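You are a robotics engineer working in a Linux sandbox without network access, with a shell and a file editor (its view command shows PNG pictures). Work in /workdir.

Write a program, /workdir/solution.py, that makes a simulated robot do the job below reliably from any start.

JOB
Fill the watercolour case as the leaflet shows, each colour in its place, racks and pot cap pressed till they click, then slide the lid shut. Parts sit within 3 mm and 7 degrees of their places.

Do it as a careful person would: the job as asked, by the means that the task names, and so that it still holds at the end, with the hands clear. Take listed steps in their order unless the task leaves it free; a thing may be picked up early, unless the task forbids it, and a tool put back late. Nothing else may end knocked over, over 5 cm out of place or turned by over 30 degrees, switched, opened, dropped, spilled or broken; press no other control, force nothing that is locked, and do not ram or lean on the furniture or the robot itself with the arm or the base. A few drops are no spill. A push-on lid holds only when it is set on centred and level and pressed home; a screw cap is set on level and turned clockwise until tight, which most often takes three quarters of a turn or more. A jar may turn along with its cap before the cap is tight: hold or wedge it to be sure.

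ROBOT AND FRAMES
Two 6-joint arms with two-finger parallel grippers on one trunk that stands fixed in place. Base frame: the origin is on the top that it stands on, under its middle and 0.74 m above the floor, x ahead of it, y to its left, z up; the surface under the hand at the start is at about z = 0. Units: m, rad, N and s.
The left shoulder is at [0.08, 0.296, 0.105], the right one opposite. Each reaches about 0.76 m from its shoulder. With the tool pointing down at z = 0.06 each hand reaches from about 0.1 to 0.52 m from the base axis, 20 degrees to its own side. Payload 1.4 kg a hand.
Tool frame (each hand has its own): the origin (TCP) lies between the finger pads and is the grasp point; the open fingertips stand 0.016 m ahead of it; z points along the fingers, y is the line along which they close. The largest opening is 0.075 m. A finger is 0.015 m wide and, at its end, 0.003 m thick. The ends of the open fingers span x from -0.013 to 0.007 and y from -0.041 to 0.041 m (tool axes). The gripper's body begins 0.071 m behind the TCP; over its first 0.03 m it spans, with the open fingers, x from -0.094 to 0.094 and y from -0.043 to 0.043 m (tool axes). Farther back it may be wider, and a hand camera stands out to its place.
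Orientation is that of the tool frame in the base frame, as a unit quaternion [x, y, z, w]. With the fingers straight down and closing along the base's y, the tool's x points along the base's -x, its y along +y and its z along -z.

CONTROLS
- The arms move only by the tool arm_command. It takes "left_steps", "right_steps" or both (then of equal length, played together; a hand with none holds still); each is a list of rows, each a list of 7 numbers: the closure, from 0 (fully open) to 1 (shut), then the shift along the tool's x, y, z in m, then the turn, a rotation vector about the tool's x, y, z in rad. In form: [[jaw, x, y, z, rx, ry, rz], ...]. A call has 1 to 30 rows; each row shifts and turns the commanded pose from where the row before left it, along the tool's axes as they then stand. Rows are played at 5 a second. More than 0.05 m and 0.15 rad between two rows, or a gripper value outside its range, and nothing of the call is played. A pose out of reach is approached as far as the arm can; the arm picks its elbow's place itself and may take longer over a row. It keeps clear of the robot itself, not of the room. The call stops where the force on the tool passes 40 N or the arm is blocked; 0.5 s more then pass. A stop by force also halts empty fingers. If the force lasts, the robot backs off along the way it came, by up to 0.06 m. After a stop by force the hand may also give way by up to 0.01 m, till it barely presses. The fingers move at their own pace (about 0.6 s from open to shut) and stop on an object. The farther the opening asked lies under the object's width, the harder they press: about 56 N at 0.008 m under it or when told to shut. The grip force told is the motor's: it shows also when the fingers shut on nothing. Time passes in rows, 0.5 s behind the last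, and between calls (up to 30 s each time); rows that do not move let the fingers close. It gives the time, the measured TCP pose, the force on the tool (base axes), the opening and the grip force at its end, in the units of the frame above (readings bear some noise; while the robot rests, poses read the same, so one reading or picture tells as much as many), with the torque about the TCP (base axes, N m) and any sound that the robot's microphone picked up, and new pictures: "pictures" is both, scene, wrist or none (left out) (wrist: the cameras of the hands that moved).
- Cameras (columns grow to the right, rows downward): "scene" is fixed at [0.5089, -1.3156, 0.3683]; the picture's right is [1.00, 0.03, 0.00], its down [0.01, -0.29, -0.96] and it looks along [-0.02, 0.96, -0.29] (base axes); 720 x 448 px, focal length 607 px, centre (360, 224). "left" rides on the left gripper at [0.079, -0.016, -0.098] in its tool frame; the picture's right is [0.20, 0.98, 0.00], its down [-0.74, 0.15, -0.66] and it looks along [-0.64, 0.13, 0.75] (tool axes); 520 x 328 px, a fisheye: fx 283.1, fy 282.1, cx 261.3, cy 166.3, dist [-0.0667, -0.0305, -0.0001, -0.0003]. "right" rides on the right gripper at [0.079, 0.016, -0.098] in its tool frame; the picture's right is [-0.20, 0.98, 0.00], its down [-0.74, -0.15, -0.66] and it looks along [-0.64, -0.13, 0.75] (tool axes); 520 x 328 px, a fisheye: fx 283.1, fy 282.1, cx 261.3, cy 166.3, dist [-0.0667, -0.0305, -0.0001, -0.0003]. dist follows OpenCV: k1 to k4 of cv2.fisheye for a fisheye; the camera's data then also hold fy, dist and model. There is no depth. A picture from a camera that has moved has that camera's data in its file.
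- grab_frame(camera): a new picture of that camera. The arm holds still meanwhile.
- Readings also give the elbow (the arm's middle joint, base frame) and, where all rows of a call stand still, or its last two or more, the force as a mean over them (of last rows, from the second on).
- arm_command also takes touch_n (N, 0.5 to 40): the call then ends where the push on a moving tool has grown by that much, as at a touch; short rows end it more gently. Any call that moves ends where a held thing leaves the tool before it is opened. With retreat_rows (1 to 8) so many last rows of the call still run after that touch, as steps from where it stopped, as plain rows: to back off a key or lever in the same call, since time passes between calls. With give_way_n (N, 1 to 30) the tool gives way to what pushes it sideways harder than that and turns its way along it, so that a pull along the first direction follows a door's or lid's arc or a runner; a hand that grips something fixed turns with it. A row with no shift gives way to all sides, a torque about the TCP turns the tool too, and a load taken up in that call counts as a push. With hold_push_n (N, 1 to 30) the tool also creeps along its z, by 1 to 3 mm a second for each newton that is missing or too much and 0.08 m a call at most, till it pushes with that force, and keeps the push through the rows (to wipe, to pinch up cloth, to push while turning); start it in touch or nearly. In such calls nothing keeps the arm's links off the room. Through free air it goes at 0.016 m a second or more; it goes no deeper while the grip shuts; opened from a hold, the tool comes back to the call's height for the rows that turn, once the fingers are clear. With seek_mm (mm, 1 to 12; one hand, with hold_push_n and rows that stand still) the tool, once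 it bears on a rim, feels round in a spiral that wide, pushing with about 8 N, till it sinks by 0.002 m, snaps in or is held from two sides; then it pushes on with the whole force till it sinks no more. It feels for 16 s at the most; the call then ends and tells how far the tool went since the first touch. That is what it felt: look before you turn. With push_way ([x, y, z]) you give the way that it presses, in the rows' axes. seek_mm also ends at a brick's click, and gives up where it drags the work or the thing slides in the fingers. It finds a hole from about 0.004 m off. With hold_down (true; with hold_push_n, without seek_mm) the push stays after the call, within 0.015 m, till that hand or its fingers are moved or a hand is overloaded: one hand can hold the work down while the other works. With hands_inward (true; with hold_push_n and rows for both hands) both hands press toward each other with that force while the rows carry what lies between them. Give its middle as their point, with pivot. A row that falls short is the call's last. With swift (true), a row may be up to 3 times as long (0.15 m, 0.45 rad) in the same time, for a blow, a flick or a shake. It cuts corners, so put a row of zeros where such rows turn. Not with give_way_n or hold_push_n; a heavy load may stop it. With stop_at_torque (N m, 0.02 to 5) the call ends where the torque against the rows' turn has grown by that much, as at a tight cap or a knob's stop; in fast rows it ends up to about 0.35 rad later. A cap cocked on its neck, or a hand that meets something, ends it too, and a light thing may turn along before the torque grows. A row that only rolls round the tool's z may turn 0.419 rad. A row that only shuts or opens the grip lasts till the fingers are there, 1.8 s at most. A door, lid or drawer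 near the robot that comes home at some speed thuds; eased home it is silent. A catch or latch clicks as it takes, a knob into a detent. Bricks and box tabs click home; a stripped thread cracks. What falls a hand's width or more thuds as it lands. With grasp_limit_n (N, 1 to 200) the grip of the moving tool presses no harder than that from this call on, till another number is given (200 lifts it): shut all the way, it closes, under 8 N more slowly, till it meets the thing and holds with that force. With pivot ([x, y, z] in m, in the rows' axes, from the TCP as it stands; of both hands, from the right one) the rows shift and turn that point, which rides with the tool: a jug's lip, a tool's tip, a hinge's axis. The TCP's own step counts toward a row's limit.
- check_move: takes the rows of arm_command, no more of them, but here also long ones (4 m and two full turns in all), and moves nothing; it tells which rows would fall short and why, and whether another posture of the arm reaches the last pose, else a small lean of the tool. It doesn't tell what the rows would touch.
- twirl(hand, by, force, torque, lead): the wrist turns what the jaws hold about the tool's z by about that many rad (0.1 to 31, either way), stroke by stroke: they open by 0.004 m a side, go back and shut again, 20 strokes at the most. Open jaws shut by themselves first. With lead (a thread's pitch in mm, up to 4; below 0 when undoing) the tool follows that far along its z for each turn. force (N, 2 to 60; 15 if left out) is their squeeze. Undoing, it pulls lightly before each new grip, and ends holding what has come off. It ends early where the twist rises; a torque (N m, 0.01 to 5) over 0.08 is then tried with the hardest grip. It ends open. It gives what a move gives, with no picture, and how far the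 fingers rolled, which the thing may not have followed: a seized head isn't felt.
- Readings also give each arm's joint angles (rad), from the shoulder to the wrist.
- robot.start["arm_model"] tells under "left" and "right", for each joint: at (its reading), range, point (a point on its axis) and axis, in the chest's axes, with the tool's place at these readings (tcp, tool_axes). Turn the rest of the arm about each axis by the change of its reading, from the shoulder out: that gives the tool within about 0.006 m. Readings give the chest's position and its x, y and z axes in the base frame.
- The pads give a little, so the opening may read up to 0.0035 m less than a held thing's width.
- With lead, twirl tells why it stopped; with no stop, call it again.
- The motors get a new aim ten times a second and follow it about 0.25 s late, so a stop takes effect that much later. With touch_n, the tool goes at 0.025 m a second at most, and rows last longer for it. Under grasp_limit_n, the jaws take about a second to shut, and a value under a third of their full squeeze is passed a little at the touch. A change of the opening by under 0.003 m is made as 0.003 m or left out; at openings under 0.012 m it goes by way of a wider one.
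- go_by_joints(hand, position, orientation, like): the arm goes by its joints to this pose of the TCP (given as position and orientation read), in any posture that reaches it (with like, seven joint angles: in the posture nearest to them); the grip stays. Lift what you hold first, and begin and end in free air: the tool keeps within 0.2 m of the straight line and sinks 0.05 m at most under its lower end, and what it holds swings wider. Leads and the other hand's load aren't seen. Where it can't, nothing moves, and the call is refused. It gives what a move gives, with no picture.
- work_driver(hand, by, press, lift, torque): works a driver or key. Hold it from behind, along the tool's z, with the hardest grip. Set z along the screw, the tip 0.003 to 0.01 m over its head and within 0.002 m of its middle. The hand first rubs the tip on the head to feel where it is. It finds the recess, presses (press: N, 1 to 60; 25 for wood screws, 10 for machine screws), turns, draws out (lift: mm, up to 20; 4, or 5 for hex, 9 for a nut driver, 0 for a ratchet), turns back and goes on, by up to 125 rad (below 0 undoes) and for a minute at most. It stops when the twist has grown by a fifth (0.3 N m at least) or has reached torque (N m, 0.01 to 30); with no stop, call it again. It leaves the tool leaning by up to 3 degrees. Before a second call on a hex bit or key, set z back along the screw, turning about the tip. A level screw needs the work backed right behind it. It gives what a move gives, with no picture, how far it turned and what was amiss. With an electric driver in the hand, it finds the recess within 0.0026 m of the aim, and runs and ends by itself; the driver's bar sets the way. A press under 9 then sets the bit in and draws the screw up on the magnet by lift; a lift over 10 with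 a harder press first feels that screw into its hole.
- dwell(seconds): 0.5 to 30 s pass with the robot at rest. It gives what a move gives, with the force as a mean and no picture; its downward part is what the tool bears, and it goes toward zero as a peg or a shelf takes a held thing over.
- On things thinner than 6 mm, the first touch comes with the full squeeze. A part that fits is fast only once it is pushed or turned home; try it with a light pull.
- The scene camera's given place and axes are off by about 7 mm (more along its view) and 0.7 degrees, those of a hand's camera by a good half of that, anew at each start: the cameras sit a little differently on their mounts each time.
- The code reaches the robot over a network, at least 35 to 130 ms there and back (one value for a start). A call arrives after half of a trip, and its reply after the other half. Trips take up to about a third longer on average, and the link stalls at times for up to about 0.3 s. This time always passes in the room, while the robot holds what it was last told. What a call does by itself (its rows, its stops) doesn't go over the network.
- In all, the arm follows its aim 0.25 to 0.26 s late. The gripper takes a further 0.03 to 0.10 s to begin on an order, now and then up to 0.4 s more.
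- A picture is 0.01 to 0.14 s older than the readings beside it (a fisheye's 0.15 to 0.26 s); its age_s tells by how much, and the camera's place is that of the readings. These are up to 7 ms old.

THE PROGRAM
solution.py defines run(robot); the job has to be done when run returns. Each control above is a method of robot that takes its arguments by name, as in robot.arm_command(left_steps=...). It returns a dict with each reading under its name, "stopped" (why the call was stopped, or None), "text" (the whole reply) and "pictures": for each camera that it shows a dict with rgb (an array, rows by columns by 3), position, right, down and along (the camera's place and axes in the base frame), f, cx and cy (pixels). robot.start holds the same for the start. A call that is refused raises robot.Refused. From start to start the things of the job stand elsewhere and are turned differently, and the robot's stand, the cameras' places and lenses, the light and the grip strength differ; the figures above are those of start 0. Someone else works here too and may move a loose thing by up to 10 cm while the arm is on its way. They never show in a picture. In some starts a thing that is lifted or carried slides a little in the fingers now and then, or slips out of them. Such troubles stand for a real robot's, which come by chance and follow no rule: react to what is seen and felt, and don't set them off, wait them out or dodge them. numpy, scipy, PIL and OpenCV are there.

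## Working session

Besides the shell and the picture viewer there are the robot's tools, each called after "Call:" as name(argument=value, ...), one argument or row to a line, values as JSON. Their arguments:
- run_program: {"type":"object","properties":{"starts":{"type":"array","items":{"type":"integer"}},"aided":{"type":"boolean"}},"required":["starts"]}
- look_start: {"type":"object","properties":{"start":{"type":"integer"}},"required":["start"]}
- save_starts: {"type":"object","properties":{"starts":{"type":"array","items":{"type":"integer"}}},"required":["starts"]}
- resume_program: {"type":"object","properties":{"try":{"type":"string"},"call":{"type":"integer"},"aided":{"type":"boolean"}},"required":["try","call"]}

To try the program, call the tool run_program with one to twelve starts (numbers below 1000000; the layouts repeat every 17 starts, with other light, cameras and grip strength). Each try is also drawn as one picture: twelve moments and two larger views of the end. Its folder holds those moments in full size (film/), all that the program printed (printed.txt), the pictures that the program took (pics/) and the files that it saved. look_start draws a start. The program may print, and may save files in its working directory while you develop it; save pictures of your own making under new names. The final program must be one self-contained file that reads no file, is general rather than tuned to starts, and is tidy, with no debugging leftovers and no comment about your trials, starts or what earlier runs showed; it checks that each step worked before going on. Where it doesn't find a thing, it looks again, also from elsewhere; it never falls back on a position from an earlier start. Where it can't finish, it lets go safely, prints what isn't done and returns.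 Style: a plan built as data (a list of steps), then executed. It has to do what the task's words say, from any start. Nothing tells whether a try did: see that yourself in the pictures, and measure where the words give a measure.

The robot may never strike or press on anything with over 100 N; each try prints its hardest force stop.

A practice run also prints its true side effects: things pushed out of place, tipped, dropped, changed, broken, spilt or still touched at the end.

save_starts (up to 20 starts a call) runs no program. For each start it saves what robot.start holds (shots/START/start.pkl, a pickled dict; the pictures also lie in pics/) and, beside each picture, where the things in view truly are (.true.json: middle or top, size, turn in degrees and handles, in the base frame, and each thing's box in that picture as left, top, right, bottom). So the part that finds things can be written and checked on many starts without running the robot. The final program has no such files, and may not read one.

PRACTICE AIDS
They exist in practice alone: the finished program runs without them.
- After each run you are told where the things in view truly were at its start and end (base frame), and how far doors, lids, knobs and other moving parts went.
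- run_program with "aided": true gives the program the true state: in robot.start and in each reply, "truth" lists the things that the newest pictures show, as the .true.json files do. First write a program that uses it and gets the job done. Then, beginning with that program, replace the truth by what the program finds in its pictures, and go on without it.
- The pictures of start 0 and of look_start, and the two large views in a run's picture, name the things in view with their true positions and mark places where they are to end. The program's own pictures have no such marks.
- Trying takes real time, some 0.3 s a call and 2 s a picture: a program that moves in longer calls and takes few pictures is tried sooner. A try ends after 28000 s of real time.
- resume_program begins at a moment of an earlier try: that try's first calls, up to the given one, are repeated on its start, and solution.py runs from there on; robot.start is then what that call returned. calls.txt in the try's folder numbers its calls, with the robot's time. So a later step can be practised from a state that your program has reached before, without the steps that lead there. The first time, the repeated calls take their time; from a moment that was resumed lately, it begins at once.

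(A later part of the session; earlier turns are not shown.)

```bash
cd /workdir && grep -n "upper_wire" -A8 src/f_parts.py | head -60; grep -n "def paint_at" -A14 src/*.py; grep -n "def pan_wire" -A16 src/*.py; grep -n "^def unlike" -A12 src/*.py; grep -n "^PAINTS" -A6 src/*.py
cat > t195.py <<'E'
from pv import *
import lib,re,sys,time
lib.note=lib.truth=lambda *a:None
def tipped(w,p,views):
    room=w.room;kind=p.kind;T=room.case.T@p.seat
    mid=apply(T,kind.middle); res=[]
    flat_=examine(kind,T,views,(.001,.001,.001,.02,.02,.03),kind.upper_wire,hidden=room.behind_walls)
    for side in np.vstack([T[:3,:2].T,-T[:3,:2].T]):
        G=pose(mid+.003*side+.004*UP)@rot(.55*np.cross(side,UP))@pose(-mid)@T
        res.append(examine(kind,G,views,(.002,.002,.002,.15,.15,.1),kind.upper_wire,hidden=room.behind_walls))
    b=max(res,key=lambda r:r.score*(tilt_of(r.T)>.25))
    # colour share
    spots=np.c_[(*combinations(np.linspace(-.7,.7,7),np.linspace(-.78,.78,9),[1]),)]
    pts=apply(T,kind.middle+spots*kind.half); sh=[]
    for v in views:
        px=v.project(pts); ok=v.sees(px)&~room.behind_walls(pts,v.eye)
        if ok.mean()<.8: continue
        t=np.log(sample(v.tone,px[ok])+.01); ch=t-t.mean(1,keepdims=True)
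        d=norm(ch-np.median(ch,0))+.3*np.abs(t.mean(1)-np.median(t.mean(1)))
        sh.append((d>.35).mean())
    return '%.2f/%.2f/%d/%s'%(flat_.score,b.score,tilt_of(b.T)/DEG,','.join('%d'%(100*s) for s in sh))
if sys.argv[1]=='p':
    src=open('t194.py').read(); exec(src[:src.index('for ns in')])
    for ns in ((686,689),(718,721),(745,748),(689,721),(599,602,605)):
        vs=[prep(n) for n in ns]
        print('\n  ',' '.join(n[:3]+' '+tipped(w,p,vs) for n,p in pans[:4]),flush=True)
else:
  for s in sys.argv[1:]:
    run='079_start'+s
    V,_=views_of(run); calls=sorted(V)
    notes=open(rundir(run)+'/notes.txt').read()
    sits=[int(m) for m in re.findall(r'^(\d+) SITS pan',notes,re.M)]
    w=loadck(run,'s15')
    c=int(re.search(r'^(\d+) STEP .* s15 \d+s',notes,re.M).group(1))
    last=[k for k in sits if k<=c][-1]
    al=w.aligned([V[k] for k in calls if k<=last][-2:])
    print(s,' '.join(n[:3]+' '+tipped(w,p,al) for n,p in w.done.items() if p is not None and p.kind is lib.PAN_KIND),flush=True)
E
(timeout 60 python3 -u t195.py p > o1.txt 2>&1 &) ; timeout 60 python3 -u t195.py 228 229 230 231 232 233 234 235 236 237 238 239; cat o1.txt
```

```text
72:    def upper_wire(self, eye, up=UP):
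73-        """The wire without the low edges of a tall part, which a seat may hide."""
74-        wire = self.wire(eye, up)
75-        return wire[wire[:, 2] > self.middle[2] + 0.002] if self.half[2] > 0.006 and up[2] > 0.7 else wire
76-
77-
78-HALF_TURN, ALL_ROUND = np.array([0, np.pi]), np.arange(24) * 15 * DEG
79-ON_SIDE, ON_END, OVER = rot_y(np.pi / 2), rot_x(np.pi / 2), rot_y(np.pi)
80-PAN_KIND = Kind("pan", 10, pan_wire, [upright(10, 15, 14)], rot_z(HALF_TURN), (ON_SIDE, ON_END, OVER), (6, 10, 13))
--
112:        wire = self.kind.upper_wire(apply(inv(self.seat), eye))
113-        wire = np.c_[apply(self.seat, wire[:, :3]), wire[:, 3:6] @ self.seat[:3, :3].T, wire[:, 6]]
114-        return wire[~behind(wire[:, :3], eye, CASE_WALLS[:4])]
115-
116-    def covers(self, other, margin=0.0):
117-        """Whether the middle of another thing lies within this one's outline."""
118-        return box_distance(apply(inv(self.T), other.middle)[:2], -self.kind.half[:2], self.kind.half[:2]) < margin
119-
120-    def among(self, parts, by_count=True):
src/f_parts.py:134:def paint_at(view, kind, T):
src/f_parts.py-135-    """The tone of a part's paint if it lies at T, or None where that doesn't show."""
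src/f_parts.py-136-    if kind.patch is None:
src/f_parts.py-137-        return None
src/f_parts.py-138-    if kind is not BRUSH_KIND and apply(inv(T), view.eye)[2] < MM * kind.patch[2] + 0.2 * norm(view.eye - T[:3, 3]):
src/f_parts.py-139-        return None
src/f_parts.py-140-    x, y = combinations(np.linspace(-1, 1, 5), np.linspace(-1, 1, 5))
src/f_parts.py-141-    pixels = view.project(apply(T, MM * np.c_[x, y, 1 + 0 * x] * kind.patch))
src/f_parts.py-142-    shown = view.sees(pixels)
src/f_parts.py-143-    return np.median(sample(view.tone, pixels[shown]), 0) if shown.sum() > 5 else None
src/f_parts.py-144-
src/f_parts.py-145-
src/f_parts.py-146-def summits(plan, least):
src/f_parts.py-147-    """The row and column of each local maximum that is high enough, the highest first."""
src/f_parts.py-148-    rows, columns = np.nonzero((plan == cv2.dilate(plan, np.ones((9, 9)))) & (plan > least))
src/b_vision.py:219:def pan_wire(eye, up=UP):
src/b_vision.py-220-    """The paint's outline and the edges of the white body, whichever way up the pan lies."""
src/b_vision.py-221-    wires, paint_shown = [], eye[2] > MM * PAINT[2] + 0.15 * norm(eye)
src/b_vision.py-222-    if paint_shown:
src/b_vision.py-223-        wires.append(silhouette(*PAINT[:2], PAN_BODY[2], PAINT[2], eye, PAINTED, 2.2))
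src/b_vision.py-224-        wires[0][facing(wires[0], eye, 0.25), 6] = ON_WHITE
src/b_vision.py-225-    half = np.array(PAN_BODY) / (1, 1, 2)
src/b_vision.py-226-    middle = half * UP
src/b_vision.py-227-    shown = {(axis, sign): sign * (eye[axis] / MM - middle[axis]) > half[axis] + 0.06 * norm(eye) / MM
src/b_vision.py-228-             for axis in range(3) for sign in (1, -1)}
src/b_vision.py-229-    for (axis, sign), visible in shown.items():
src/b_vision.py-230-        if not visible or (axis, sign) == (2, 1):
src/b_vision.py-231-            continue
src/b_vision.py-232-        normal, u = sign * np.eye(3)[axis], np.eye(3)[(axis + 1) % 3]
src/b_vision.py-233-        for out in (u, np.cross(normal, u), -u, -np.cross(normal, u)):
src/b_vision.py-234-            other = (int(np.argmax(np.abs(out))), int(round(out.sum())))
src/b_vision.py-235-            along, spot = np.cross(normal, out) * half, middle + (normal + out) * half
src/f_parts.py:14:def unlike(tone, colour):
src/f_parts.py-15-    """The squared distance of a tone from a colour, in units of what shade, which deepens it, and glare do to it."""
src/f_parts.py-16-    seen, wanted = np.log(tone), np.log(colour)
src/f_parts.py-17-    light = seen.mean(-1) - wanted.mean()
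src/f_parts.py-18-    hue = wanted - wanted.mean()
src/f_parts.py-19-    off = seen - wanted - light[..., None]
src/f_parts.py-20-    deeper = off @ unit(hue)
src/f_parts.py-21-    return (((light + 0.05) / np.where(light < -0.05, 0.2, 0.14)) ** 2 + (norm(off) ** 2 - deeper ** 2) / 0.03 ** 2
src/f_parts.py-22-            + ((deeper + 0.6 * norm(hue) * light) / (0.025 + 0.2 * norm(hue))) ** 2)
src/f_parts.py-23-
src/f_parts.py-24-
src/f_parts.py-25-def match_paints(parts):
src/f_parts.py-26-    """All different paints for the loose pans whose paint was seen, and how unlike these are in all."""
src/f_parts.py:7:PAINTS = {"yellow": (17.3, 16, 8.1), "orange": (17.1, 12.1, 7.2), "red": (14.7, 8.2, 8.4), "pink": (17.1, 13, 15),
src/f_parts.py-8-          "purple": (11.5, 8.9, 13.2), "blue": (8, 9.8, 15.4), "teal": (7.8, 13.8, 14.5), "green": (8.6, 13.1, 8.3),
src/f_parts.py-9-          "brown": (11.4, 9.4, 8.1), "black": (8.6, 8.5, 8.5)}
src/f_parts.py-10-TOP_TONES = {"pan": (15.5, 15.3, 15.5), "rack": (13.9, 13.8, 14.1), "well": (13.2, 13.1, 13.2), "pot": (11.9, 12, 12.3),
src/f_parts.py-11-             "cap": (7.5, 9.6, 13.8), "brush": (13, 8.3, 8.5)}
src/f_parts.py-12-
src/f_parts.py-13-
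228 yel 0.71/0.64/17/1 ora 0.77/0.58/41/0 red 0.84/0.80/5/0,0 pin 0.49/0.42/15/0,0 pur 0.73/0.68/31/0,0 blu 0.00/0.00/31/ tea 0.16/0.23/28/ gre 0.72/0.71/10/0,0 bro 0.57/0.49/31/0,0 bla 0.57/0.65/18/0,0
229 yel 0.79/0.75/16/1 ora 0.86/0.78/16/0 red 0.86/0.87/3/0 pin 0.49/0.51/24/0 pur 0.89/0.84/17/0,0 blu 0.88/0.88/1/0,0 tea 0.76/0.79/17/0,0 gre 0.77/0.72/13/0 bro 0.51/0.58/18/0,0 bla 0.52/0.61/22/0,0
230 yel 0.86/0.79/17/0 ora 0.82/0.67/15/1,0 red 0.90/0.88/1/0,0 pin 0.71/0.70/2/0,0 pur 0.84/0.84/4/0 blu 0.88/0.76/37/0 tea 0.88/0.85/30/0 gre 0.89/0.86/8/0,0 bro 0.59/0.65/13/0,0 bla 0.50/0.56/15/0,0
231 yel 0.22/0.28/19/ ora 0.81/0.86/33/ red 0.83/0.83/15/0 pin 0.59/0.56/21/0 pur 0.64/0.66/35/0,0 blu 0.83/0.83/1/0,0 tea 0.74/0.73/2/0,0 gre 0.78/0.72/15/0,0 bro 0.57/0.57/27/0,0 bla 0.57/0.57/19/0,0
232 yel 0.84/0.77/16/0 ora 0.72/0.80/15/0 red 0.89/0.82/21/0,0 pin 0.55/0.48/22/0,0 pur 0.83/0.84/3/0,0 blu 0.70/0.71/5/0 tea 0.81/0.81/0/0 gre 0.74/0.76/4/0 bro 0.50/0.52/27/0,0 bla 0.49/0.57/25/0,0
233 yel 0.70/0.66/17/5 ora 0.84/0.83/0/0 red 0.83/0.56/49/0,0 pin 0.64/0.60/19/0,0 pur 0.84/0.80/22/0 blu 0.85/0.67/58/0 tea 0.82/0.74/46/0 gre 0.75/0.68/29/0 bro 0.54/0.57/20/0,0 bla 0.47/0.47/15/0,0
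234 yel 0.65/0.41/45/0,0 ora 0.77/0.63/24/0,0 red 0.78/0.72/43/0,0 pin 0.44/0.39/21/0,0 pur 0.71/0.70/6/0,0 blu 0.39/0.70/17/ tea 0.38/0.64/28/ gre 0.49/0.46/23/ bro 0.56/0.55/19/0,0 bla 0.44/0.56/20/0,0
235 yel 0.00/0.00/31/ ora 0.00/0.00/31/ red 0.82/0.86/18/ pin 0.67/0.56/28/0 pur 0.75/0.74/0/0,0 blu 0.00/0.00/31/ tea 0.28/0.29/25/ gre 0.74/0.69/14/0,0 bro 0.61/0.61/48/0,0 bla 0.53/0.54/62/0,0
236 yel 0.36/0.34/17/ ora 0.81/0.73/23/0 red 0.82/0.80/35/0 pin 0.47/0.40/19/0,0 pur 0.64/0.61/4/0,0 blu 0.69/0.68/10/0 tea 0.70/0.61/15/0,0 gre 0.72/0.66/17/0,0 bro 0.55/0.57/25/0,0 bla 0.57/0.64/21/0,0
237 yel 0.58/0.39/17/0 ora 0.46/0.36/26/0 red 0.87/0.65/29/0 pin 0.56/0.50/14/0,0 pur 0.83/0.83/0/0,0 blu 0.00/0.00/31/ tea 0.19/0.25/34/ gre 0.89/0.72/29/0,0 bro 0.68/0.66/10/0,0 bla 0.57/0.57/1/0,0
238 yel 0.30/0.30/17/ ora 0.18/0.19/27/ red 0.17/0.24/16/ pin 0.58/0.57/3/0,0 pur 0.73/0.70/9/0,0 blu 0.81/0.81/3/0,0 tea 0.80/0.76/14/0,0 gre 0.79/0.70/17/0,0 bro 0.70/0.65/17/0,0 bla 0.68/0.64/25/0,0
239 yel 0.70/0.59/22/0 ora 0.68/0.64/29/0 red 0.88/0.70/28/0,0 pin 0.58/0.52/47/0,0 pur 0.88/0.88/1/0 blu 0.87/0.80/33/0 tea 0.84/0.69/28/0 gre 0.75/0.61/37/0,0 bro 0.62/0.63/48/0,0 bla 0.44/0.51/33/0,0
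{'name': 'watercolour case', 'centre': [0.297, 0.238, 0.026], 'size': [0.256, 0.15, 0.051], 'yaw': -159.0, 'tilt': 0, 'foot_top_z': [0.0, 0.051], 'box': [410, 215, 497, 274]}
686 0.70; 689 0.73; 
   yel 0.79/0.77/16/31,0 ora 0.43/0.72/37/0,22 red 0.82/0.82/3/0,0 pin 0.51/0.49/7/0,0
718 0.60; 721 0.69; 
   yel 0.74/0.79/17/14,0 ora 0.50/0.74/58/0,17 red 0.79/0.73/15/0,0 pin 0.60/0.55/27/0,0
745 0.73; 748 0.78; 
   yel 0.71/0.80/14/14,0 ora 0.50/0.81/59/0 red 0.81/0.78/45/0 pin 0.00/0.00/31/
689 0.73; 721 0.69; 
   yel 0.84/0.47/56/0,0 ora 0.44/0.76/40/22,17 red 0.83/0.80/21/0,0 pin 0.50/0.54/20/0,0
599 0.74; 602 0.76; 605 0.72; 
   yel 0.78/0.85/14/14,14,0 ora 0.59/0.86/61/0,0,1 red 0.45/0.48/24/0,0,0 pin 0.37/0.48/27/0,0,0
```

```bash
cd /workdir && cp -r src bak/21_before && python3 - <<'E'
from ed import *
sub('src/l_worker.py','''                seat = room.case.T @ step.T
            move = first_move''','''                if part.kind is not PAN_KIND or not room.case.covers(part):     # else it is first stood on the table for a better grasp
                    seat = room.case.T @ step.T
            move = first_move''')
sub('src/l_worker.py','''    def nudge(self, arm, part, seat, off):''','''    def tipped(self, pan, views):
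        """The pose in which aligned views show a pan to lean out of its cell, if that fits clearly better than its seat; else None."""
        top = apply(pan.T, PAN_KIND.middle + PAN_KIND.half * np.c_[(*combinations(around(1, 0.5), around(1, 0.5), [1]),)])
        views = [view for view in views if np.mean(view.sees(view.project(top)) & ~self.room.behind_walls(top, view.eye)) > 0.9]
        guesses = [pose(pan.middle + 0.003 * side + 0.004 * UP) @ rot(0.55 * np.cross(side, UP)) @ pose(-pan.middle) @ pan.T
                   for side in np.vstack([pan.T[:3, :2].T, -pan.T[:3, :2].T])]
        spreads = [(0.001, 0.001, 0.001, 0.02, 0.02, 0.03)] + [(0.002, 0.002, 0.002, 0.15, 0.15, 0.1)] * len(guesses)
        seated, *others = (examine(PAN_KIND, T, views, spread, PAN_KIND.upper_wire, hidden=self.room.behind_walls)
                           for T, spread in zip([pan.T] + guesses, spreads))
        best = max(others, key=lambda other: other.score)
        note("TIPPED", pan.colour, len(views), "%.2f %.2f %.0f" % (seated.score, best.score, tilt_of(best.T) / DEG))
        return best.T if len(views) > 1 and best.score > max(seated.score + 0.17, 0.62) and tilt_of(best.T) > 0.35 else None

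    def check_row(self, step):
        """Look along a row of pans; one that was knocked out of its cell while others went in has to be put in anew."""
        middle, views = apply(self.room.case.T, step.T[:3, 3]), []
        for _ in range(3):
            views += filter(None, [self.look_round(self.viewer(middle), middle, views)])
        views = self.aligned(views)
        for name, part in list(self.done.items()):
            if part is not None and part.kind is PAN_KIND and (T := self.tipped(part, views)) is not None:
                part.T, part.seat = T, None
                del self.done[name]
                self.misfits.append(name)
                raise Trouble(f"the {name} has been knocked out of its cell")

    def nudge(self, arm, part, seat, off):''')
sub('src/l_worker.py','''        self.misfits = []   # the steps whose part seemed to sit well and yet didn't click''','''        self.misfits = []   # the steps whose part seemed to sit well and yet didn't click or stay''')
sub('src/m_plan.py','''    *(Step(f"{colour} pan", Worker.install, PAN_KIND, Worker.tilt_in,
           (RACK_SEATS[k // 5][0] + CELL_PITCH * (k % 5 - 2), RACK_SEATS[k // 5][1], 14), 7, colour)
      for k, colour in enumerate(PAINTS)),
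''','''    *row_of_pans("warm", RACK_SEATS[0], list(PAINTS)[:5]),
    *row_of_pans("cool", RACK_SEATS[1], list(PAINTS)[5:]),
''')
sub('src/m_plan.py','''PLAN = [''','''def row_of_pans(name, middle, colours):
    x, y = middle
    return [*(Step(f"{colour} pan", Worker.install, PAN_KIND, Worker.tilt_in, (x + CELL_PITCH * (k - 2), y, 14), 7, colour)
              for k, colour in enumerate(colours)),
            Step(f"check the {name} row", Worker.check_row, seat=(x, y, 28))]


PLAN = [''')
sub('src/g_room.py','''        raise Shortfall(f"the {arm.name} arm has no free way")''','''        self.mishaps.append(forward(arm.root, goal))
        raise Shortfall(f"the {arm.name} arm has no free way")''')
sub('src/j_slides.py','''def gains_at(''','''def hindrance(room, kind, poses):
    """How much a board's edge or the case's wall would hinder the taking of a small part at each pose."""
    middles, half = apply(inv(room.case.T) @ poses, kind.middle)[..., :2], CASE_KIND.half[:2]
    return 0.8 * uneven(room, kind, poses) + 2 * ramp(box_distance(middles, -half, half), 0.05, 0.015)


def gains_at(''')
sub('src/k_handler.py','''            drag = best_drag(room, self.hands, part,
                             lambda poses: cost_of(poses) + 0.8 * uneven(room, kind, poses) * (kind is not LID_KIND))''','''            drag = best_drag(room, self.hands, part, lambda poses: cost_of(poses) + hindrance(room, kind, poses) * (kind is not LID_KIND))''')
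E
grep -n "mishaps" src/*.py; grep -n "^RACK_SEATS\|^CASE_KIND\|^def around" -A2 src/*.py; grep -n "def travel" -A6 src/g_room.py; cat final.py | head -40
```

```text
src/g_room.py:30:        self.mishaps = []       # the tool's poses at troubles, to be shunned
src/g_room.py:216:        self.mishaps.append(forward(arm.root, goal))
src/i_find.py:150:                    count = 90 if kind.round and way_up and room.mishaps else 2 * room.missing(kind) + 8
src/i_find.py:152:                elif room.mishaps and kind in (RACK_KIND, LID_KIND):
src/j_grasps.py:90:    for T in room.mishaps:
src/k_handler.py:191:        room.mishaps.append(arm.tool)
src/b_vision.py:158:RACK_SEATS = ((-41.7, 26), (-41.7, -26))
src/b_vision.py-159-CASE_WALLS = [((-CASE_LENGTH, INNER_WIDTH, 0), (CASE_LENGTH, CASE_WIDTH, CASE_HEIGHT)),
src/b_vision.py-160-              ((-CASE_LENGTH, -CASE_WIDTH, 0), (CASE_LENGTH, -INNER_WIDTH, CASE_HEIGHT)),
--
src/c_scene.py:33:def around(reach, step):
src/c_scene.py-34-    return np.linspace(-reach, reach, 2 * int(np.ceil(reach / step - 1e-6)) + 1)
src/c_scene.py-35-
--
src/f_parts.py:87:CASE_KIND = Kind("case", 1, case_wire, [upright(CASE_LENGTH, CASE_WIDTH, CASE_HEIGHT)], rot_z([0]), outline=case_outline, warmth=1)
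src/f_parts.py-88-BOARD_KIND = Kind("board", 2, board_wire, [upright(*BOARD_SIZE, BOARD_HEIGHT)], rot_z([0]), outline=board_outline, warmth=-1)
src/f_parts.py-89-LARGE_KINDS, CLICKING_KINDS = (LID_KIND, CASE_KIND, BOARD_KIND), (RACK_KIND, CAP_KIND)
219:    def travel(self, arm, goal, **options):
220-        for last_try in (False, False, True):
221-            with suppress(() if last_try else Shortfall):
222-                arm.sync()
223-                return arm.follow(self.route(arm, goal), **options)
224-
225-    def parked(self, arm):
# final.py: src without its log statements -> final_solution.py, with a lint
import ast, glob, re, builtins, symtable
src = ''.join(open(f).read() for f in sorted(glob.glob('src/*.py')))
drop = set()
for n in ast.walk(ast.parse(src)):
    if isinstance(n, ast.Expr) and isinstance(n.value, ast.Call) and getattr(n.value.func, 'id', '') == 'note':
        drop |= set(range(n.lineno, n.end_lineno + 1))
out = ''.join(l for k, l in enumerate(src.splitlines(True), 1) if k not in drop)
open('final_solution.py', 'w').write(out)
tree = ast.parse(out)
top = symtable.symtable(out, 'x', 'exec'); defined = {s.get_name() for s in top.get_symbols() if s.is_assigned() or s.is_imported() or s.is_namespace()}
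used = {n.id for n in ast.walk(tree) if isinstance(n, ast.Name) and isinstance(n.ctx, ast.Load)}
def walk(t):
    for s in t.get_symbols():
        if s.is_global() and s.is_referenced() and s.get_name() not in defined and not hasattr(builtins, s.get_name()): print('undefined', t.get_name(), s.get_name())
    for c in t.get_children(): walk(c)
walk(top)
print('unused globals', sorted(defined - used))
for f in ast.walk(tree):
    if isinstance(f, ast.FunctionDef):
        loads = {n.id for n in ast.walk(f) if isinstance(n, ast.Name) and isinstance(n.ctx, ast.Load)}
        stores = {n.id for n in ast.walk(f) if isinstance(n, ast.Name) and isinstance(n.ctx, ast.Store)} | {a.arg for a in f.args.args}
        u = stores - loads - {'_', 'self', 'up', 'step'}
        if u: print('unused in', f.name, u)
attrs = {n.attr for n in ast.walk(tree) if isinstance(n, ast.Attribute) and isinstance(n.ctx, ast.Load)}
print('unused methods', [f.name for c in ast.walk(tree) if isinstance(c, ast.ClassDef) for f in c.body if isinstance(f, ast.FunctionDef) and f.name not in attrs and f.name[0] != '_'])
print('unread attrs', {n.attr for n in ast.walk(tree) if isinstance(n, ast.Attribute) and isinstance(n.ctx, ast.Store)} - attrs)
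print(len(out.splitlines()), 'lines; longest', max(map(len, out.splitlines())), '; over 140:', sum(len(l) > 140 for l in out.splitlines()))
print([l.strip() for l in out.splitlines() if re.search(r'truth|\.force\b|checkpoint|traceback|open\(', l)])
```

```bash
cd /workdir && grep -n "class Trouble" -B1 -A8 src/*.py; python3 - <<'E'
from ed import *
sub('src/g_room.py','''        self.mishaps.append(forward(arm.root, goal))
''','')
sub('src/k_handler.py','''        self.use(arm)
        self.room.travel(arm, arm.reach(tool[None])[0], still=2)
        return''','''        self.use(arm)
        try:
            self.room.travel(arm, arm.reach(tool[None])[0], still=2)
        except Shortfall:
            self.room.mishaps.append(tool)
            raise
        return''')
sub('src/l_worker.py','''            if part is not None and part.kind is PAN_KIND and (T := self.tipped(part, views)) is not None:
                part.T, part.seat = T, None
                del self.done[name]
                self.misfits.append(name)
                raise Trouble(f"the {name} has been knocked out of its cell")''','''            if part is not None and part.kind is PAN_KIND and self.misfits.count(name) < 2 and (T := self.tipped(part, views)) is not None:
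                part.T, part.seat = T, None
                del self.done[name]
                self.misfits.append(name)
                raise Undone(f"the {name} has been knocked out of its cell")''')
sub('src/l_worker.py','''@dataclass
class Step:''','''class Undone(Trouble):
    """An earlier step has to be done again, and it is known how things lie."""


@dataclass
class Step:''')
sub('src/m_plan.py','''            troubled = True
''','''            troubled = not isinstance(trouble, Undone)
''')
E
cat > x24.py <<'E'
Arm.pops = Worker.pops = 0
RESUME = ('079_start230', 's20')
def experiment(w):
    global QUIET, TRIES
    QUIET = True
    room = w.room
    w.misfits.clear()
    for s in PLAN[-5:]: w.done[s.name] = None
    work(w); print("clean check", w.misfits, [l for l in LINES if 'TIPPED' in l])
    step = next(s for s in PLAN if s.name == 'orange pan'); part = w.done['orange pan']
    seat = part.seat; part.seat = None
    move = first_move(room, w.hands, part, room.case.T @ step.T, w.hands)
    w.approach(part, move); w.take(part, move); arm = move.arm
    home = room.case.T @ step.T; equal = inv(home) @ move.end
    w.spot_held(arm, room.look(arm))
    T = home @ shift(-0.004, 0, 0.0095) @ rot_y(0.6) @ equal
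    arm.glide(hover(T @ inv(arm.hold), 0.02), T @ inv(arm.hold), pace=0.006, still=2)
    w.let_go(arm, arm.grasp.width + 0.011); w.draw_back(arm)
    print("tipped by hand", truth('pan', np.array(step.seat) + (0, 0, 7)))
    keep = list(room.parts); room.parts.remove(part); w.search(part.middle)
    print("search", [(p.colour, round(p.score, 2), round(tilt_of(p.T) / DEG), apply(inv(room.case.T), p.middle) / MM) for p in room.parts if p.seat is None and p.kind is PAN_KIND])
    room.parts = keep; room.lost = []
    part.seat = seat; room.put_case(room.case.T)
    del w.done['check the warm row']; n = len(LINES)
    TRIES = 4
    left = work(w)
    print([l for l in LINES[n:] if 'TIPPED' in l and 'orange' in l or 'SITS' in l or '== ' in l])
    print("LEFT", [s.name for s in left][:2], truth('pan', np.array(step.seat) + (0, 0, 7)), "real %.0f" % (_time.time() - T0))
E
./build.sh dev.py x24.py && python3 -c "import solution; print([s.name for s in solution.PLAN])"
```

```text
src/a_geometry.py-25-
src/a_geometry.py:26:class Trouble(Exception):
src/a_geometry.py-27-    """A step did not work out."""
src/a_geometry.py-28-
src/a_geometry.py-29-
src/a_geometry.py-30-class Shortfall(Trouble):
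src/a_geometry.py-31-    """An arm did not get where it should, though it touched nothing."""
src/a_geometry.py-32-
src/a_geometry.py-33-
src/a_geometry.py-34-# ---------------------------------------------------------------- poses (most take stacks of them)
['look over the bench', 'warm rack', 'click the warm rack', 'cool rack', 'click the cool rack', 'yellow pan', 'orange pan', 'red pan', 'pink pan', 'purple pan', 'check the warm row', 'blue pan', 'teal pan', 'green pan', 'brown pan', 'black pan', 'check the cool row', 'inner well', 'outer well', 'pot', 'pot cap', 'click the pot cap', 'brush', 'lid', 'shut the lid', 'put the board back', 'take the hands away']
```

Call:
resume_program(
  try="079_start230",
  call=591,
  aided=true,
)

```text
start 230: the program ran to its end; ended at 1157 s after 80 calls; force stops 0; side effects: none; picture: runs/089_start230/film.png
truly, at the start (base frame, m): watercolour case middle [0.352, 0.247, 0.026], turned 31.0 degrees; paint pan middle [0.197, 0.564, 0.012], turned -104.0 degrees; paint pan middle [0.349, 0.553, 0.013], turned 13.0 degrees; paint pan middle [0.203, 0.408, 0.013], turned 91.0 degrees; paint pan middle [0.376, 0.617, 0.013], turned -70.0 degrees; paint pan middle [0.272, 0.468, 0.013], turned -49.0 degrees; paint pan middle [0.508, 0.417, 0.013], turned -50.0 degrees; paint pan middle [0.204, 0.655, 0.013], turned -19.0 degrees; paint pan middle [0.453, 0.657, 0.013], turned -177.0 degrees; paint pan middle [0.132, 0.432, 0.007], turned -85.0 degrees; paint pan middle [0.407, 0.492, 0.013], turned -74.0 degrees; mixing well middle [0.254, -0.013, 0.015], turned 78.0 degrees; mixing well middle [0.117, -0.051, 0.009], turned 151.0 degrees; rinsing pot middle [0.131, -0.177, 0.012], turned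 52.0 degrees; travel brush middle [0.307, -0.071, 0.018], turned -90.0 degrees; sliding lid middle [0.433, -0.031, 0.025], turned 89.0 degrees
truly, at the end (base frame, m): watercolour case middle [0.351, 0.249, 0.026], turned 32.0 degrees; paint pan middle [0.261, 0.224, 0.021], turned -148.0 degrees; paint pan middle [0.282, 0.237, 0.021], turned 31.0 degrees; paint pan middle [0.302, 0.249, 0.021], turned 32.0 degrees; paint pan middle [0.323, 0.261, 0.021], turned -149.0 degrees; paint pan middle [0.343, 0.274, 0.021], turned 31.0 degrees; paint pan middle [0.288, 0.179, 0.021], turned -148.0 degrees; paint pan middle [0.309, 0.192, 0.021], turned 32.0 degrees; paint pan middle [0.329, 0.205, 0.021], turned -148.0 degrees; paint pan middle [0.35, 0.217, 0.021], turned -148.0 degrees; paint pan middle [0.37, 0.23, 0.021], turned -148.0 degrees; mixing well middle [0.421, 0.257, 0.021], turned 169.0 degrees; mixing well middle [0.454, 0.277, 0.021], turned -85.0 degrees; rinsing pot middle [0.407, 0.316, 0.024], turned -169.0 degrees; travel brush middle [0.307, -0.071, 0.018], turned -90.0 degrees; sliding lid middle [0.433, -0.031, 0.025], turned 89.0 degrees
clean check [] ['600 TIPPED yellow 2 0.87 0.86 4', '600 TIPPED orange 3 0.82 0.82 4', '600 TIPPED red 3 0.90 0.89 1', '600 TIPPED pink 3 0.67 0.63 5', '600 TIPPED purple 1 0.81 0.83 8', '600 TIPPED blue 1 0.86 0.86 5', '600 TIPPED teal 2 0.71 0.82 3', '600 TIPPED green 2 0.75 0.86 5', '600 TIPPED brown 3 0.59 0.64 9', '600 TIPPED black 2 0.46 0.54 31', '609 TIPPED yellow 3 0.84 0.83 7', '609 TIPPED orange 3 0.82 0.83 7', '609 TIPPED red 2 0.83 0.83 6', '609 TIPPED pink 0 0.00 0.00 32', '609 TIPPED purple 0 0.00 0.00 32', '609 TIPPED blue 3 0.91 0.90 5', '609 TIPPED teal 3 0.80 0.80 4', '609 TIPPED green 3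 0.76 0.78 7', '609 TIPPED brown 3 0.62 0.67 4', '609 TIPPED black 3 0.76 0.88 4']
tipped by hand T(0.8 0.4 0.0 y-1 t0)
search [('orange', np.float64(0.72), 1, array([-65.3,  26. ,  22.7]))]
['671 TIPPED orange 3 0.81 0.81 4']
LEFT [] T(0.8 0.4 0.0 y-1 t0) real 59
```

```bash
cd /workdir && python3 - <<'E'
from ed import *
sub('src/l_worker.py','''        middle, views = apply(self.room.case.T, step.T[:3, 3]), []
        for _ in range(3):
            views += filter(None, [self.look_round(self.viewer(middle), middle, views)])
        views = self.aligned(views)
''','''        views = self.aligned(self.look_closely(apply(self.room.case.T @ step.T, MM * CELL_PITCH * np.outer((1.5, -1.5), (1, 0, 0)))))
''')
s=open('x24.py').read()
a=s.index("    move = first_move"); b=s.index("    w.let_go")
s=s[:a]+'''    rel = step.T @ shift(-0.008, 0, 0.0095) @ rot_y(0.87)
    best = None
    for g in GRASPS['pan']:
        if abs(g.width - 0.03) > 1e-6 or g.cost: continue
        for eq in PAN_KIND.symmetry:
            for arm in w.hands:
                c = tool_costs(room, arm, np.array([room.case.T @ step.T @ eq @ g.T, room.case.T @ rel @ eq @ g.T]), 0.04, room.boxes([part])).sum()
                if best is None or c < best[0]: best = c, g, eq, arm
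    c, g, equal, arm = best
    move = Move(arm, g, room.case.T @ step.T @ equal, None)
    w.approach(part, move); w.take(part, move)
    v = room.look(arm); w.spot_held(arm, v); T = w.spot_case(v) @ rel @ equal
    arm.glide(hover(T @ inv(arm.hold), 0.03), T @ inv(arm.hold), pace=0.006, still=2)
'''+s[b:]
s=s.replace("[l for l in LINES if 'TIPPED' in l]","[l.split(' ',2)[2] for l in LINES if 'TIPPED' in l]")
open('x24.py','w').write(s)
E
./build.sh dev.py x24.py
```

```text
(no output)
```

Call:
resume_program(
  try="079_start230",
  call=591,
  aided=true,
)

```text
start 230: the program ran to its end; ended at 1172 s after 89 calls; force stops 0; side effects: none; picture: runs/090_start230/film.png
truly, at the start (base frame, m): watercolour case middle [0.352, 0.247, 0.026], turned 31.0 degrees; paint pan middle [0.197, 0.564, 0.012], turned -104.0 degrees; paint pan middle [0.349, 0.553, 0.013], turned 13.0 degrees; paint pan middle [0.203, 0.408, 0.013], turned 91.0 degrees; paint pan middle [0.376, 0.617, 0.013], turned -70.0 degrees; paint pan middle [0.272, 0.468, 0.013], turned -49.0 degrees; paint pan middle [0.508, 0.417, 0.013], turned -50.0 degrees; paint pan middle [0.204, 0.655, 0.013], turned -19.0 degrees; paint pan middle [0.453, 0.657, 0.013], turned -177.0 degrees; paint pan middle [0.132, 0.432, 0.007], turned -85.0 degrees; paint pan middle [0.407, 0.492, 0.013], turned -74.0 degrees; mixing well middle [0.254, -0.013, 0.015], turned 78.0 degrees; mixing well middle [0.117, -0.051, 0.009], turned 151.0 degrees; rinsing pot middle [0.131, -0.177, 0.012], turned 52.0 degrees; travel brush middle [0.307, -0.071, 0.018], turned -90.0 degrees; sliding lid middle [0.433, -0.031, 0.025], turned 89.0 degrees
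truly, at the end (base frame, m): watercolour case middle [0.352, 0.247, 0.026], turned 31.0 degrees; paint pan middle [0.261, 0.224, 0.021], turned -150.0 degrees; paint pan middle [0.279, 0.235, 0.024], turned 31.0 degrees; paint pan middle [0.303, 0.248, 0.021], turned 31.0 degrees; paint pan middle [0.324, 0.26, 0.021], turned -149.0 degrees; paint pan middle [0.344, 0.272, 0.021], turned 30.0 degrees; paint pan middle [0.288, 0.178, 0.021], turned -149.0 degrees; paint pan middle [0.308, 0.191, 0.021], turned 31.0 degrees; paint pan middle [0.329, 0.204, 0.021], turned -149.0 degrees; paint pan middle [0.349, 0.215, 0.021], turned -149.0 degrees; paint pan middle [0.37, 0.228, 0.021], turned -150.0 degrees; mixing well middle [0.422, 0.255, 0.021], turned 168.0 degrees; mixing well middle [0.455, 0.274, 0.021], turned -86.0 degrees; rinsing pot middle [0.409, 0.313, 0.024], turned -170.0 degrees; travel brush middle [0.307, -0.071, 0.018], turned -90.0 degrees; sliding lid middle [0.433, -0.031, 0.025], turned 89.0 degrees
clean check [] ['yellow 3 0.84 0.85 1', 'orange 3 0.84 0.85 3', 'red 4 0.88 0.88 2', 'pink 4 0.60 0.56 8', 'purple 4 0.86 0.87 5', 'blue 2 0.92 0.90 4', 'teal 3 0.84 0.83 4', 'green 3 0.89 0.88 4', 'brown 3 0.65 0.68 5', 'black 4 0.76 0.71 3', 'yellow 4 0.83 0.84 2', 'orange 2 0.81 0.80 2', 'red 2 0.86 0.87 4', 'pink 2 0.67 0.68 2', 'purple 0 0.00 0.00 32', 'blue 3 0.86 0.86 1', 'teal 4 0.84 0.85 8', 'green 4 0.80 0.80 7', 'brown 4 0.60 0.61 12', 'black 4 0.72 0.83 6']
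tipped by hand T(-3.1 1.3 3.0 y0 t25)
search [('orange', np.float64(0.72), 19, array([-68.6,  26.6,  20.4]))]
['680 TIPPED orange 4 0.69 0.84 28']
LEFT [] T(-3.1 1.3 3.0 y0 t25) real 68
```

```bash
cd /workdir && python3 - <<'E'
from ed import *
sub('src/l_worker.py','''max(seated.score + 0.17, 0.62) and tilt_of(best.T) > 0.35''','''max(seated.score + 0.08, 0.66) and tilt_of(best.T) > 0.33''')
s=open('x24.py').read()
s=s.replace('''    work(w); print("clean check", w.misfits, [l.split(' ',2)[2] for l in LINES if 'TIPPED' in l])
''','''    w.done['check the warm row'] = w.done['check the cool row'] = None
''')
s=s.replace("shift(-0.008, 0, 0.0095) @ rot_y(0.87)","shift(-0.0095, 0, 0.0095) @ rot_y(0.87)")
open('x24.py','w').write(s)
E
./build.sh dev.py x24.py
```

```text
(no output)
```

Call:
resume_program(
  try="079_start230",
  call=591,
  aided=true,
)

```text
start 230: the program ran to its end; ended at 1060 s after 12 calls; force stops 0; side effects: paints base is still touched; picture: runs/091_start230/film.png
truly, at the start (base frame, m): watercolour case middle [0.352, 0.247, 0.026], turned 31.0 degrees; paint pan middle [0.197, 0.564, 0.012], turned -104.0 degrees; paint pan middle [0.349, 0.553, 0.013], turned 13.0 degrees; paint pan middle [0.203, 0.408, 0.013], turned 91.0 degrees; paint pan middle [0.376, 0.617, 0.013], turned -70.0 degrees; paint pan middle [0.272, 0.468, 0.013], turned -49.0 degrees; paint pan middle [0.508, 0.417, 0.013], turned -50.0 degrees; paint pan middle [0.204, 0.655, 0.013], turned -19.0 degrees; paint pan middle [0.453, 0.657, 0.013], turned -177.0 degrees; paint pan middle [0.132, 0.432, 0.007], turned -85.0 degrees; paint pan middle [0.407, 0.492, 0.013], turned -74.0 degrees; mixing well middle [0.254, -0.013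, 0.015], turned 78.0 degrees; mixing well middle [0.117, -0.051, 0.009], turned 151.0 degrees; rinsing pot middle [0.131, -0.177, 0.012], turned 52.0 degrees; travel brush middle [0.307, -0.071, 0.018], turned -90.0 degrees; sliding lid middle [0.433, -0.031, 0.025], turned 89.0 degrees
truly, at the end (base frame, m): watercolour case middle [0.351, 0.248, 0.026], turned 30.0 degrees; paint pan middle [0.308, 0.191, 0.021], turned 31.0 degrees; paint pan middle [0.328, 0.204, 0.021], turned -149.0 degrees; paint pan middle [0.349, 0.216, 0.021], turned -149.0 degrees; paint pan middle [0.369, 0.228, 0.021], turned -150.0 degrees; mixing well middle [0.421, 0.255, 0.021], turned 168.0 degrees; mixing well middle [0.455, 0.274, 0.021], turned -86.0 degrees; sliding lid middle [0.433, -0.031, 0.025], turned 89.0 degrees; pan rack middle [0.328, 0.204, 0.015], turned -149.0 degrees; pot cap middle [0.408, 0.313, 0.035], turned 147.0 degrees; parts board middle [0.355, -0.07, 0.01], turned -90.0 degrees; parts board middle [0.355, 0.53, 0.003], turned -90.0 degrees; leaflet middle [0.635, 0.23, 0.133], turned -90.0 degrees
File "solution.py", line 3467, in run | experiment(w) | File "solution.py", line 3505, in experiment | w.approach(part, move); w.take(part, move) | File "solution.py", line 2705, in take | arm.hold, arm.held, arm.grasp = (self.pinch if move.grasp.by_rim else self.seize)(part, move), part, move.grasp | File "solution.py", line 2668, in seize | raise Trouble(f"the {kind.name} was not gripped") | <run_path>.Trouble: the pan was not gripped |
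```

```bash
cd /workdir && python3 - <<'E'
s=open('x24.py').read()
s=s.replace('''    w.done['check the warm row'] = w.done['check the cool row'] = None
''','''    work(w); print("clean check", w.misfits)
''')
open('x24.py','w').write(s)
E
./build.sh dev.py x24.py
```

```text
(no output)
```

Call:
resume_program(
  try="079_start230",
  call=591,
  aided=true,
)

```text
start 230: the program ran to its end; ended at 1085 s after 30 calls; force stops 0; side effects: paints rack1 is still touched; paints base is still touched; picture: runs/092_start230/film.png
truly, at the start (base frame, m): watercolour case middle [0.352, 0.247, 0.026], turned 31.0 degrees; paint pan middle [0.197, 0.564, 0.012], turned -104.0 degrees; paint pan middle [0.349, 0.553, 0.013], turned 13.0 degrees; paint pan middle [0.203, 0.408, 0.013], turned 91.0 degrees; paint pan middle [0.376, 0.617, 0.013], turned -70.0 degrees; paint pan middle [0.272, 0.468, 0.013], turned -49.0 degrees; paint pan middle [0.508, 0.417, 0.013], turned -50.0 degrees; paint pan middle [0.204, 0.655, 0.013], turned -19.0 degrees; paint pan middle [0.453, 0.657, 0.013], turned -177.0 degrees; paint pan middle [0.132, 0.432, 0.007], turned -85.0 degrees; paint pan middle [0.407, 0.492, 0.013], turned -74.0 degrees; mixing well middle [0.254, -0.013, 0.015], turned 78.0 degrees; mixing well middle [0.117, -0.051, 0.009], turned 151.0 degrees; rinsing pot middle [0.131, -0.177, 0.012], turned 52.0 degrees; travel brush middle [0.307, -0.071, 0.018], turned -90.0 degrees; sliding lid middle [0.433, -0.031, 0.025], turned 89.0 degrees
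truly, at the end (base frame, m): watercolour case middle [0.352, 0.247, 0.026], turned 31.0 degrees; paint pan middle [0.282, 0.235, 0.021], turned 31.0 degrees; paint pan middle [0.303, 0.247, 0.021], turned 31.0 degrees; paint pan middle [0.324, 0.26, 0.021], turned -149.0 degrees; paint pan middle [0.344, 0.271, 0.021], turned 31.0 degrees; paint pan middle [0.308, 0.19, 0.021], turned 31.0 degrees; paint pan middle [0.329, 0.203, 0.021], turned -149.0 degrees; paint pan middle [0.35, 0.215, 0.021], turned -149.0 degrees; paint pan middle [0.37, 0.228, 0.021], turned -149.0 degrees; mixing well middle [0.422, 0.254, 0.021], turned 168.0 degrees; mixing well middle [0.455, 0.274, 0.021], turned -85.0 degrees; rinsing pot middle [0.409, 0.313, 0.024], turned -170.0 degrees; travel brush middle [0.307, -0.071, 0.018], turned -90.0 degrees; sliding lid middle [0.433, -0.031, 0.025], turned 89.0 degrees; pan rack middle [0.33, 0.203, 0.015], turned -149.0 degrees; pan rack middle [0.303, 0.247, 0.015], turned 31.0 degrees
clean check []
File "solution.py", line 2705, in take | arm.hold, arm.held, arm.grasp = (self.pinch if move.grasp.by_rim else self.seize)(part, move), part, move.grasp | File "solution.py", line 2651, in seize | self.descend(part, move) | File "solution.py", line 2646, in descend | self.spot(part, self.room.look(arm), 0.01 if grasp.by_rim else 0.004, 0.0004 if felt else 0.0015) | File "solution.py", line 2534, in spot | raise Trouble(f"the {kind.name} is not where it was") | <run_path>.Trouble: the pan is not where it was |
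```

```bash
cd /workdir && python3 - <<'E'
s=open('x24.py').read()
s=s.replace('''    work(w); print("clean check", w.misfits)
''','''    w.done['check the warm row'] = w.done['check the cool row'] = None
''')
s=s.replace("shift(-0.0095, 0, 0.0095) @ rot_y(0.87)","shift(-0.0085, 0, 0.0105) @ rot_y(0.62)").replace("or g.cost: continue","or g.cost or g.fitting > 1.1: continue")
open('x24.py','w').write(s)
E
./build.sh dev.py x24.py
```

```text
(no output)
```

Call:
resume_program(
  try="079_start230",
  call=591,
  aided=true,
)

```text
start 230: the program ran to its end; ended at 1149 s after 72 calls; force stops 0; side effects: none; picture: runs/093_start230/film.png
truly, at the start (base frame, m): watercolour case middle [0.352, 0.247, 0.026], turned 31.0 degrees; paint pan middle [0.197, 0.564, 0.012], turned -104.0 degrees; paint pan middle [0.349, 0.553, 0.013], turned 13.0 degrees; paint pan middle [0.203, 0.408, 0.013], turned 91.0 degrees; paint pan middle [0.376, 0.617, 0.013], turned -70.0 degrees; paint pan middle [0.272, 0.468, 0.013], turned -49.0 degrees; paint pan middle [0.508, 0.417, 0.013], turned -50.0 degrees; paint pan middle [0.204, 0.655, 0.013], turned -19.0 degrees; paint pan middle [0.453, 0.657, 0.013], turned -177.0 degrees; paint pan middle [0.132, 0.432, 0.007], turned -85.0 degrees; paint pan middle [0.407, 0.492, 0.013], turned -74.0 degrees; mixing well middle [0.254, -0.013, 0.015], turned 78.0 degrees; mixing well middle [0.117, -0.051, 0.009], turned 151.0 degrees; rinsing pot middle [0.131, -0.177, 0.012], turned 52.0 degrees; travel brush middle [0.307, -0.071, 0.018], turned -90.0 degrees; sliding lid middle [0.433, -0.031, 0.025], turned 89.0 degrees
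truly, at the end (base frame, m): watercolour case middle [0.35, 0.247, 0.026], turned 30.0 degrees; paint pan middle [0.256, 0.224, 0.027], turned -61.0 degrees; paint pan middle [0.28, 0.236, 0.021], turned 30.0 degrees; paint pan middle [0.301, 0.249, 0.021], turned 30.0 degrees; paint pan middle [0.322, 0.261, 0.021], turned -150.0 degrees; paint pan middle [0.343, 0.272, 0.021], turned 30.0 degrees; paint pan middle [0.285, 0.179, 0.021], turned -150.0 degrees; paint pan middle [0.306, 0.192, 0.021], turned 30.0 degrees; paint pan middle [0.326, 0.204, 0.021], turned -150.0 degrees; paint pan middle [0.347, 0.215, 0.021], turned -150.0 degrees; paint pan middle [0.368, 0.228, 0.021], turned -150.0 degrees; mixing well middle [0.42, 0.254, 0.021], turned 167.0 degrees; mixing well middle [0.454, 0.273, 0.021], turned -86.0 degrees; rinsing pot middle [0.408, 0.312, 0.024], turned -171.0 degrees; travel brush middle [0.307, -0.071, 0.018], turned -90.0 degrees; sliding lid middle [0.433, -0.031, 0.025], turned 89.0 degrees
tipped by hand T(-0.4 -0.5 0.0 y0 t0)
search [('orange', np.float64(0.8), 3, array([-65.9,  25.8,  22.7]))]
['663 TIPPED orange 2 0.88 0.88 4']
LEFT [] T(-0.4 -0.5 0.0 y0 t0) real 54
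```

```bash
cd /workdir && grep TIPPED runs/093_start230/notes.txt; python3 sh.py 093_start230 650 670 2 1.3 1
```

```text
663 TIPPED yellow 2 0.48 0.60 33
663 TIPPED orange 2 0.88 0.88 4
663 TIPPED red 2 0.91 0.91 7
663 TIPPED pink 3 0.60 0.60 7
663 TIPPED purple 2 0.74 0.75 8
663 TIPPED blue 2 0.81 0.83 4
663 TIPPED teal 3 0.79 0.82 4
663 TIPPED green 4 0.84 0.84 5
663 TIPPED brown 2 0.78 0.78 3
663 TIPPED black 4 0.81 0.85 3
[652, 656, 663, 666, 669]
```

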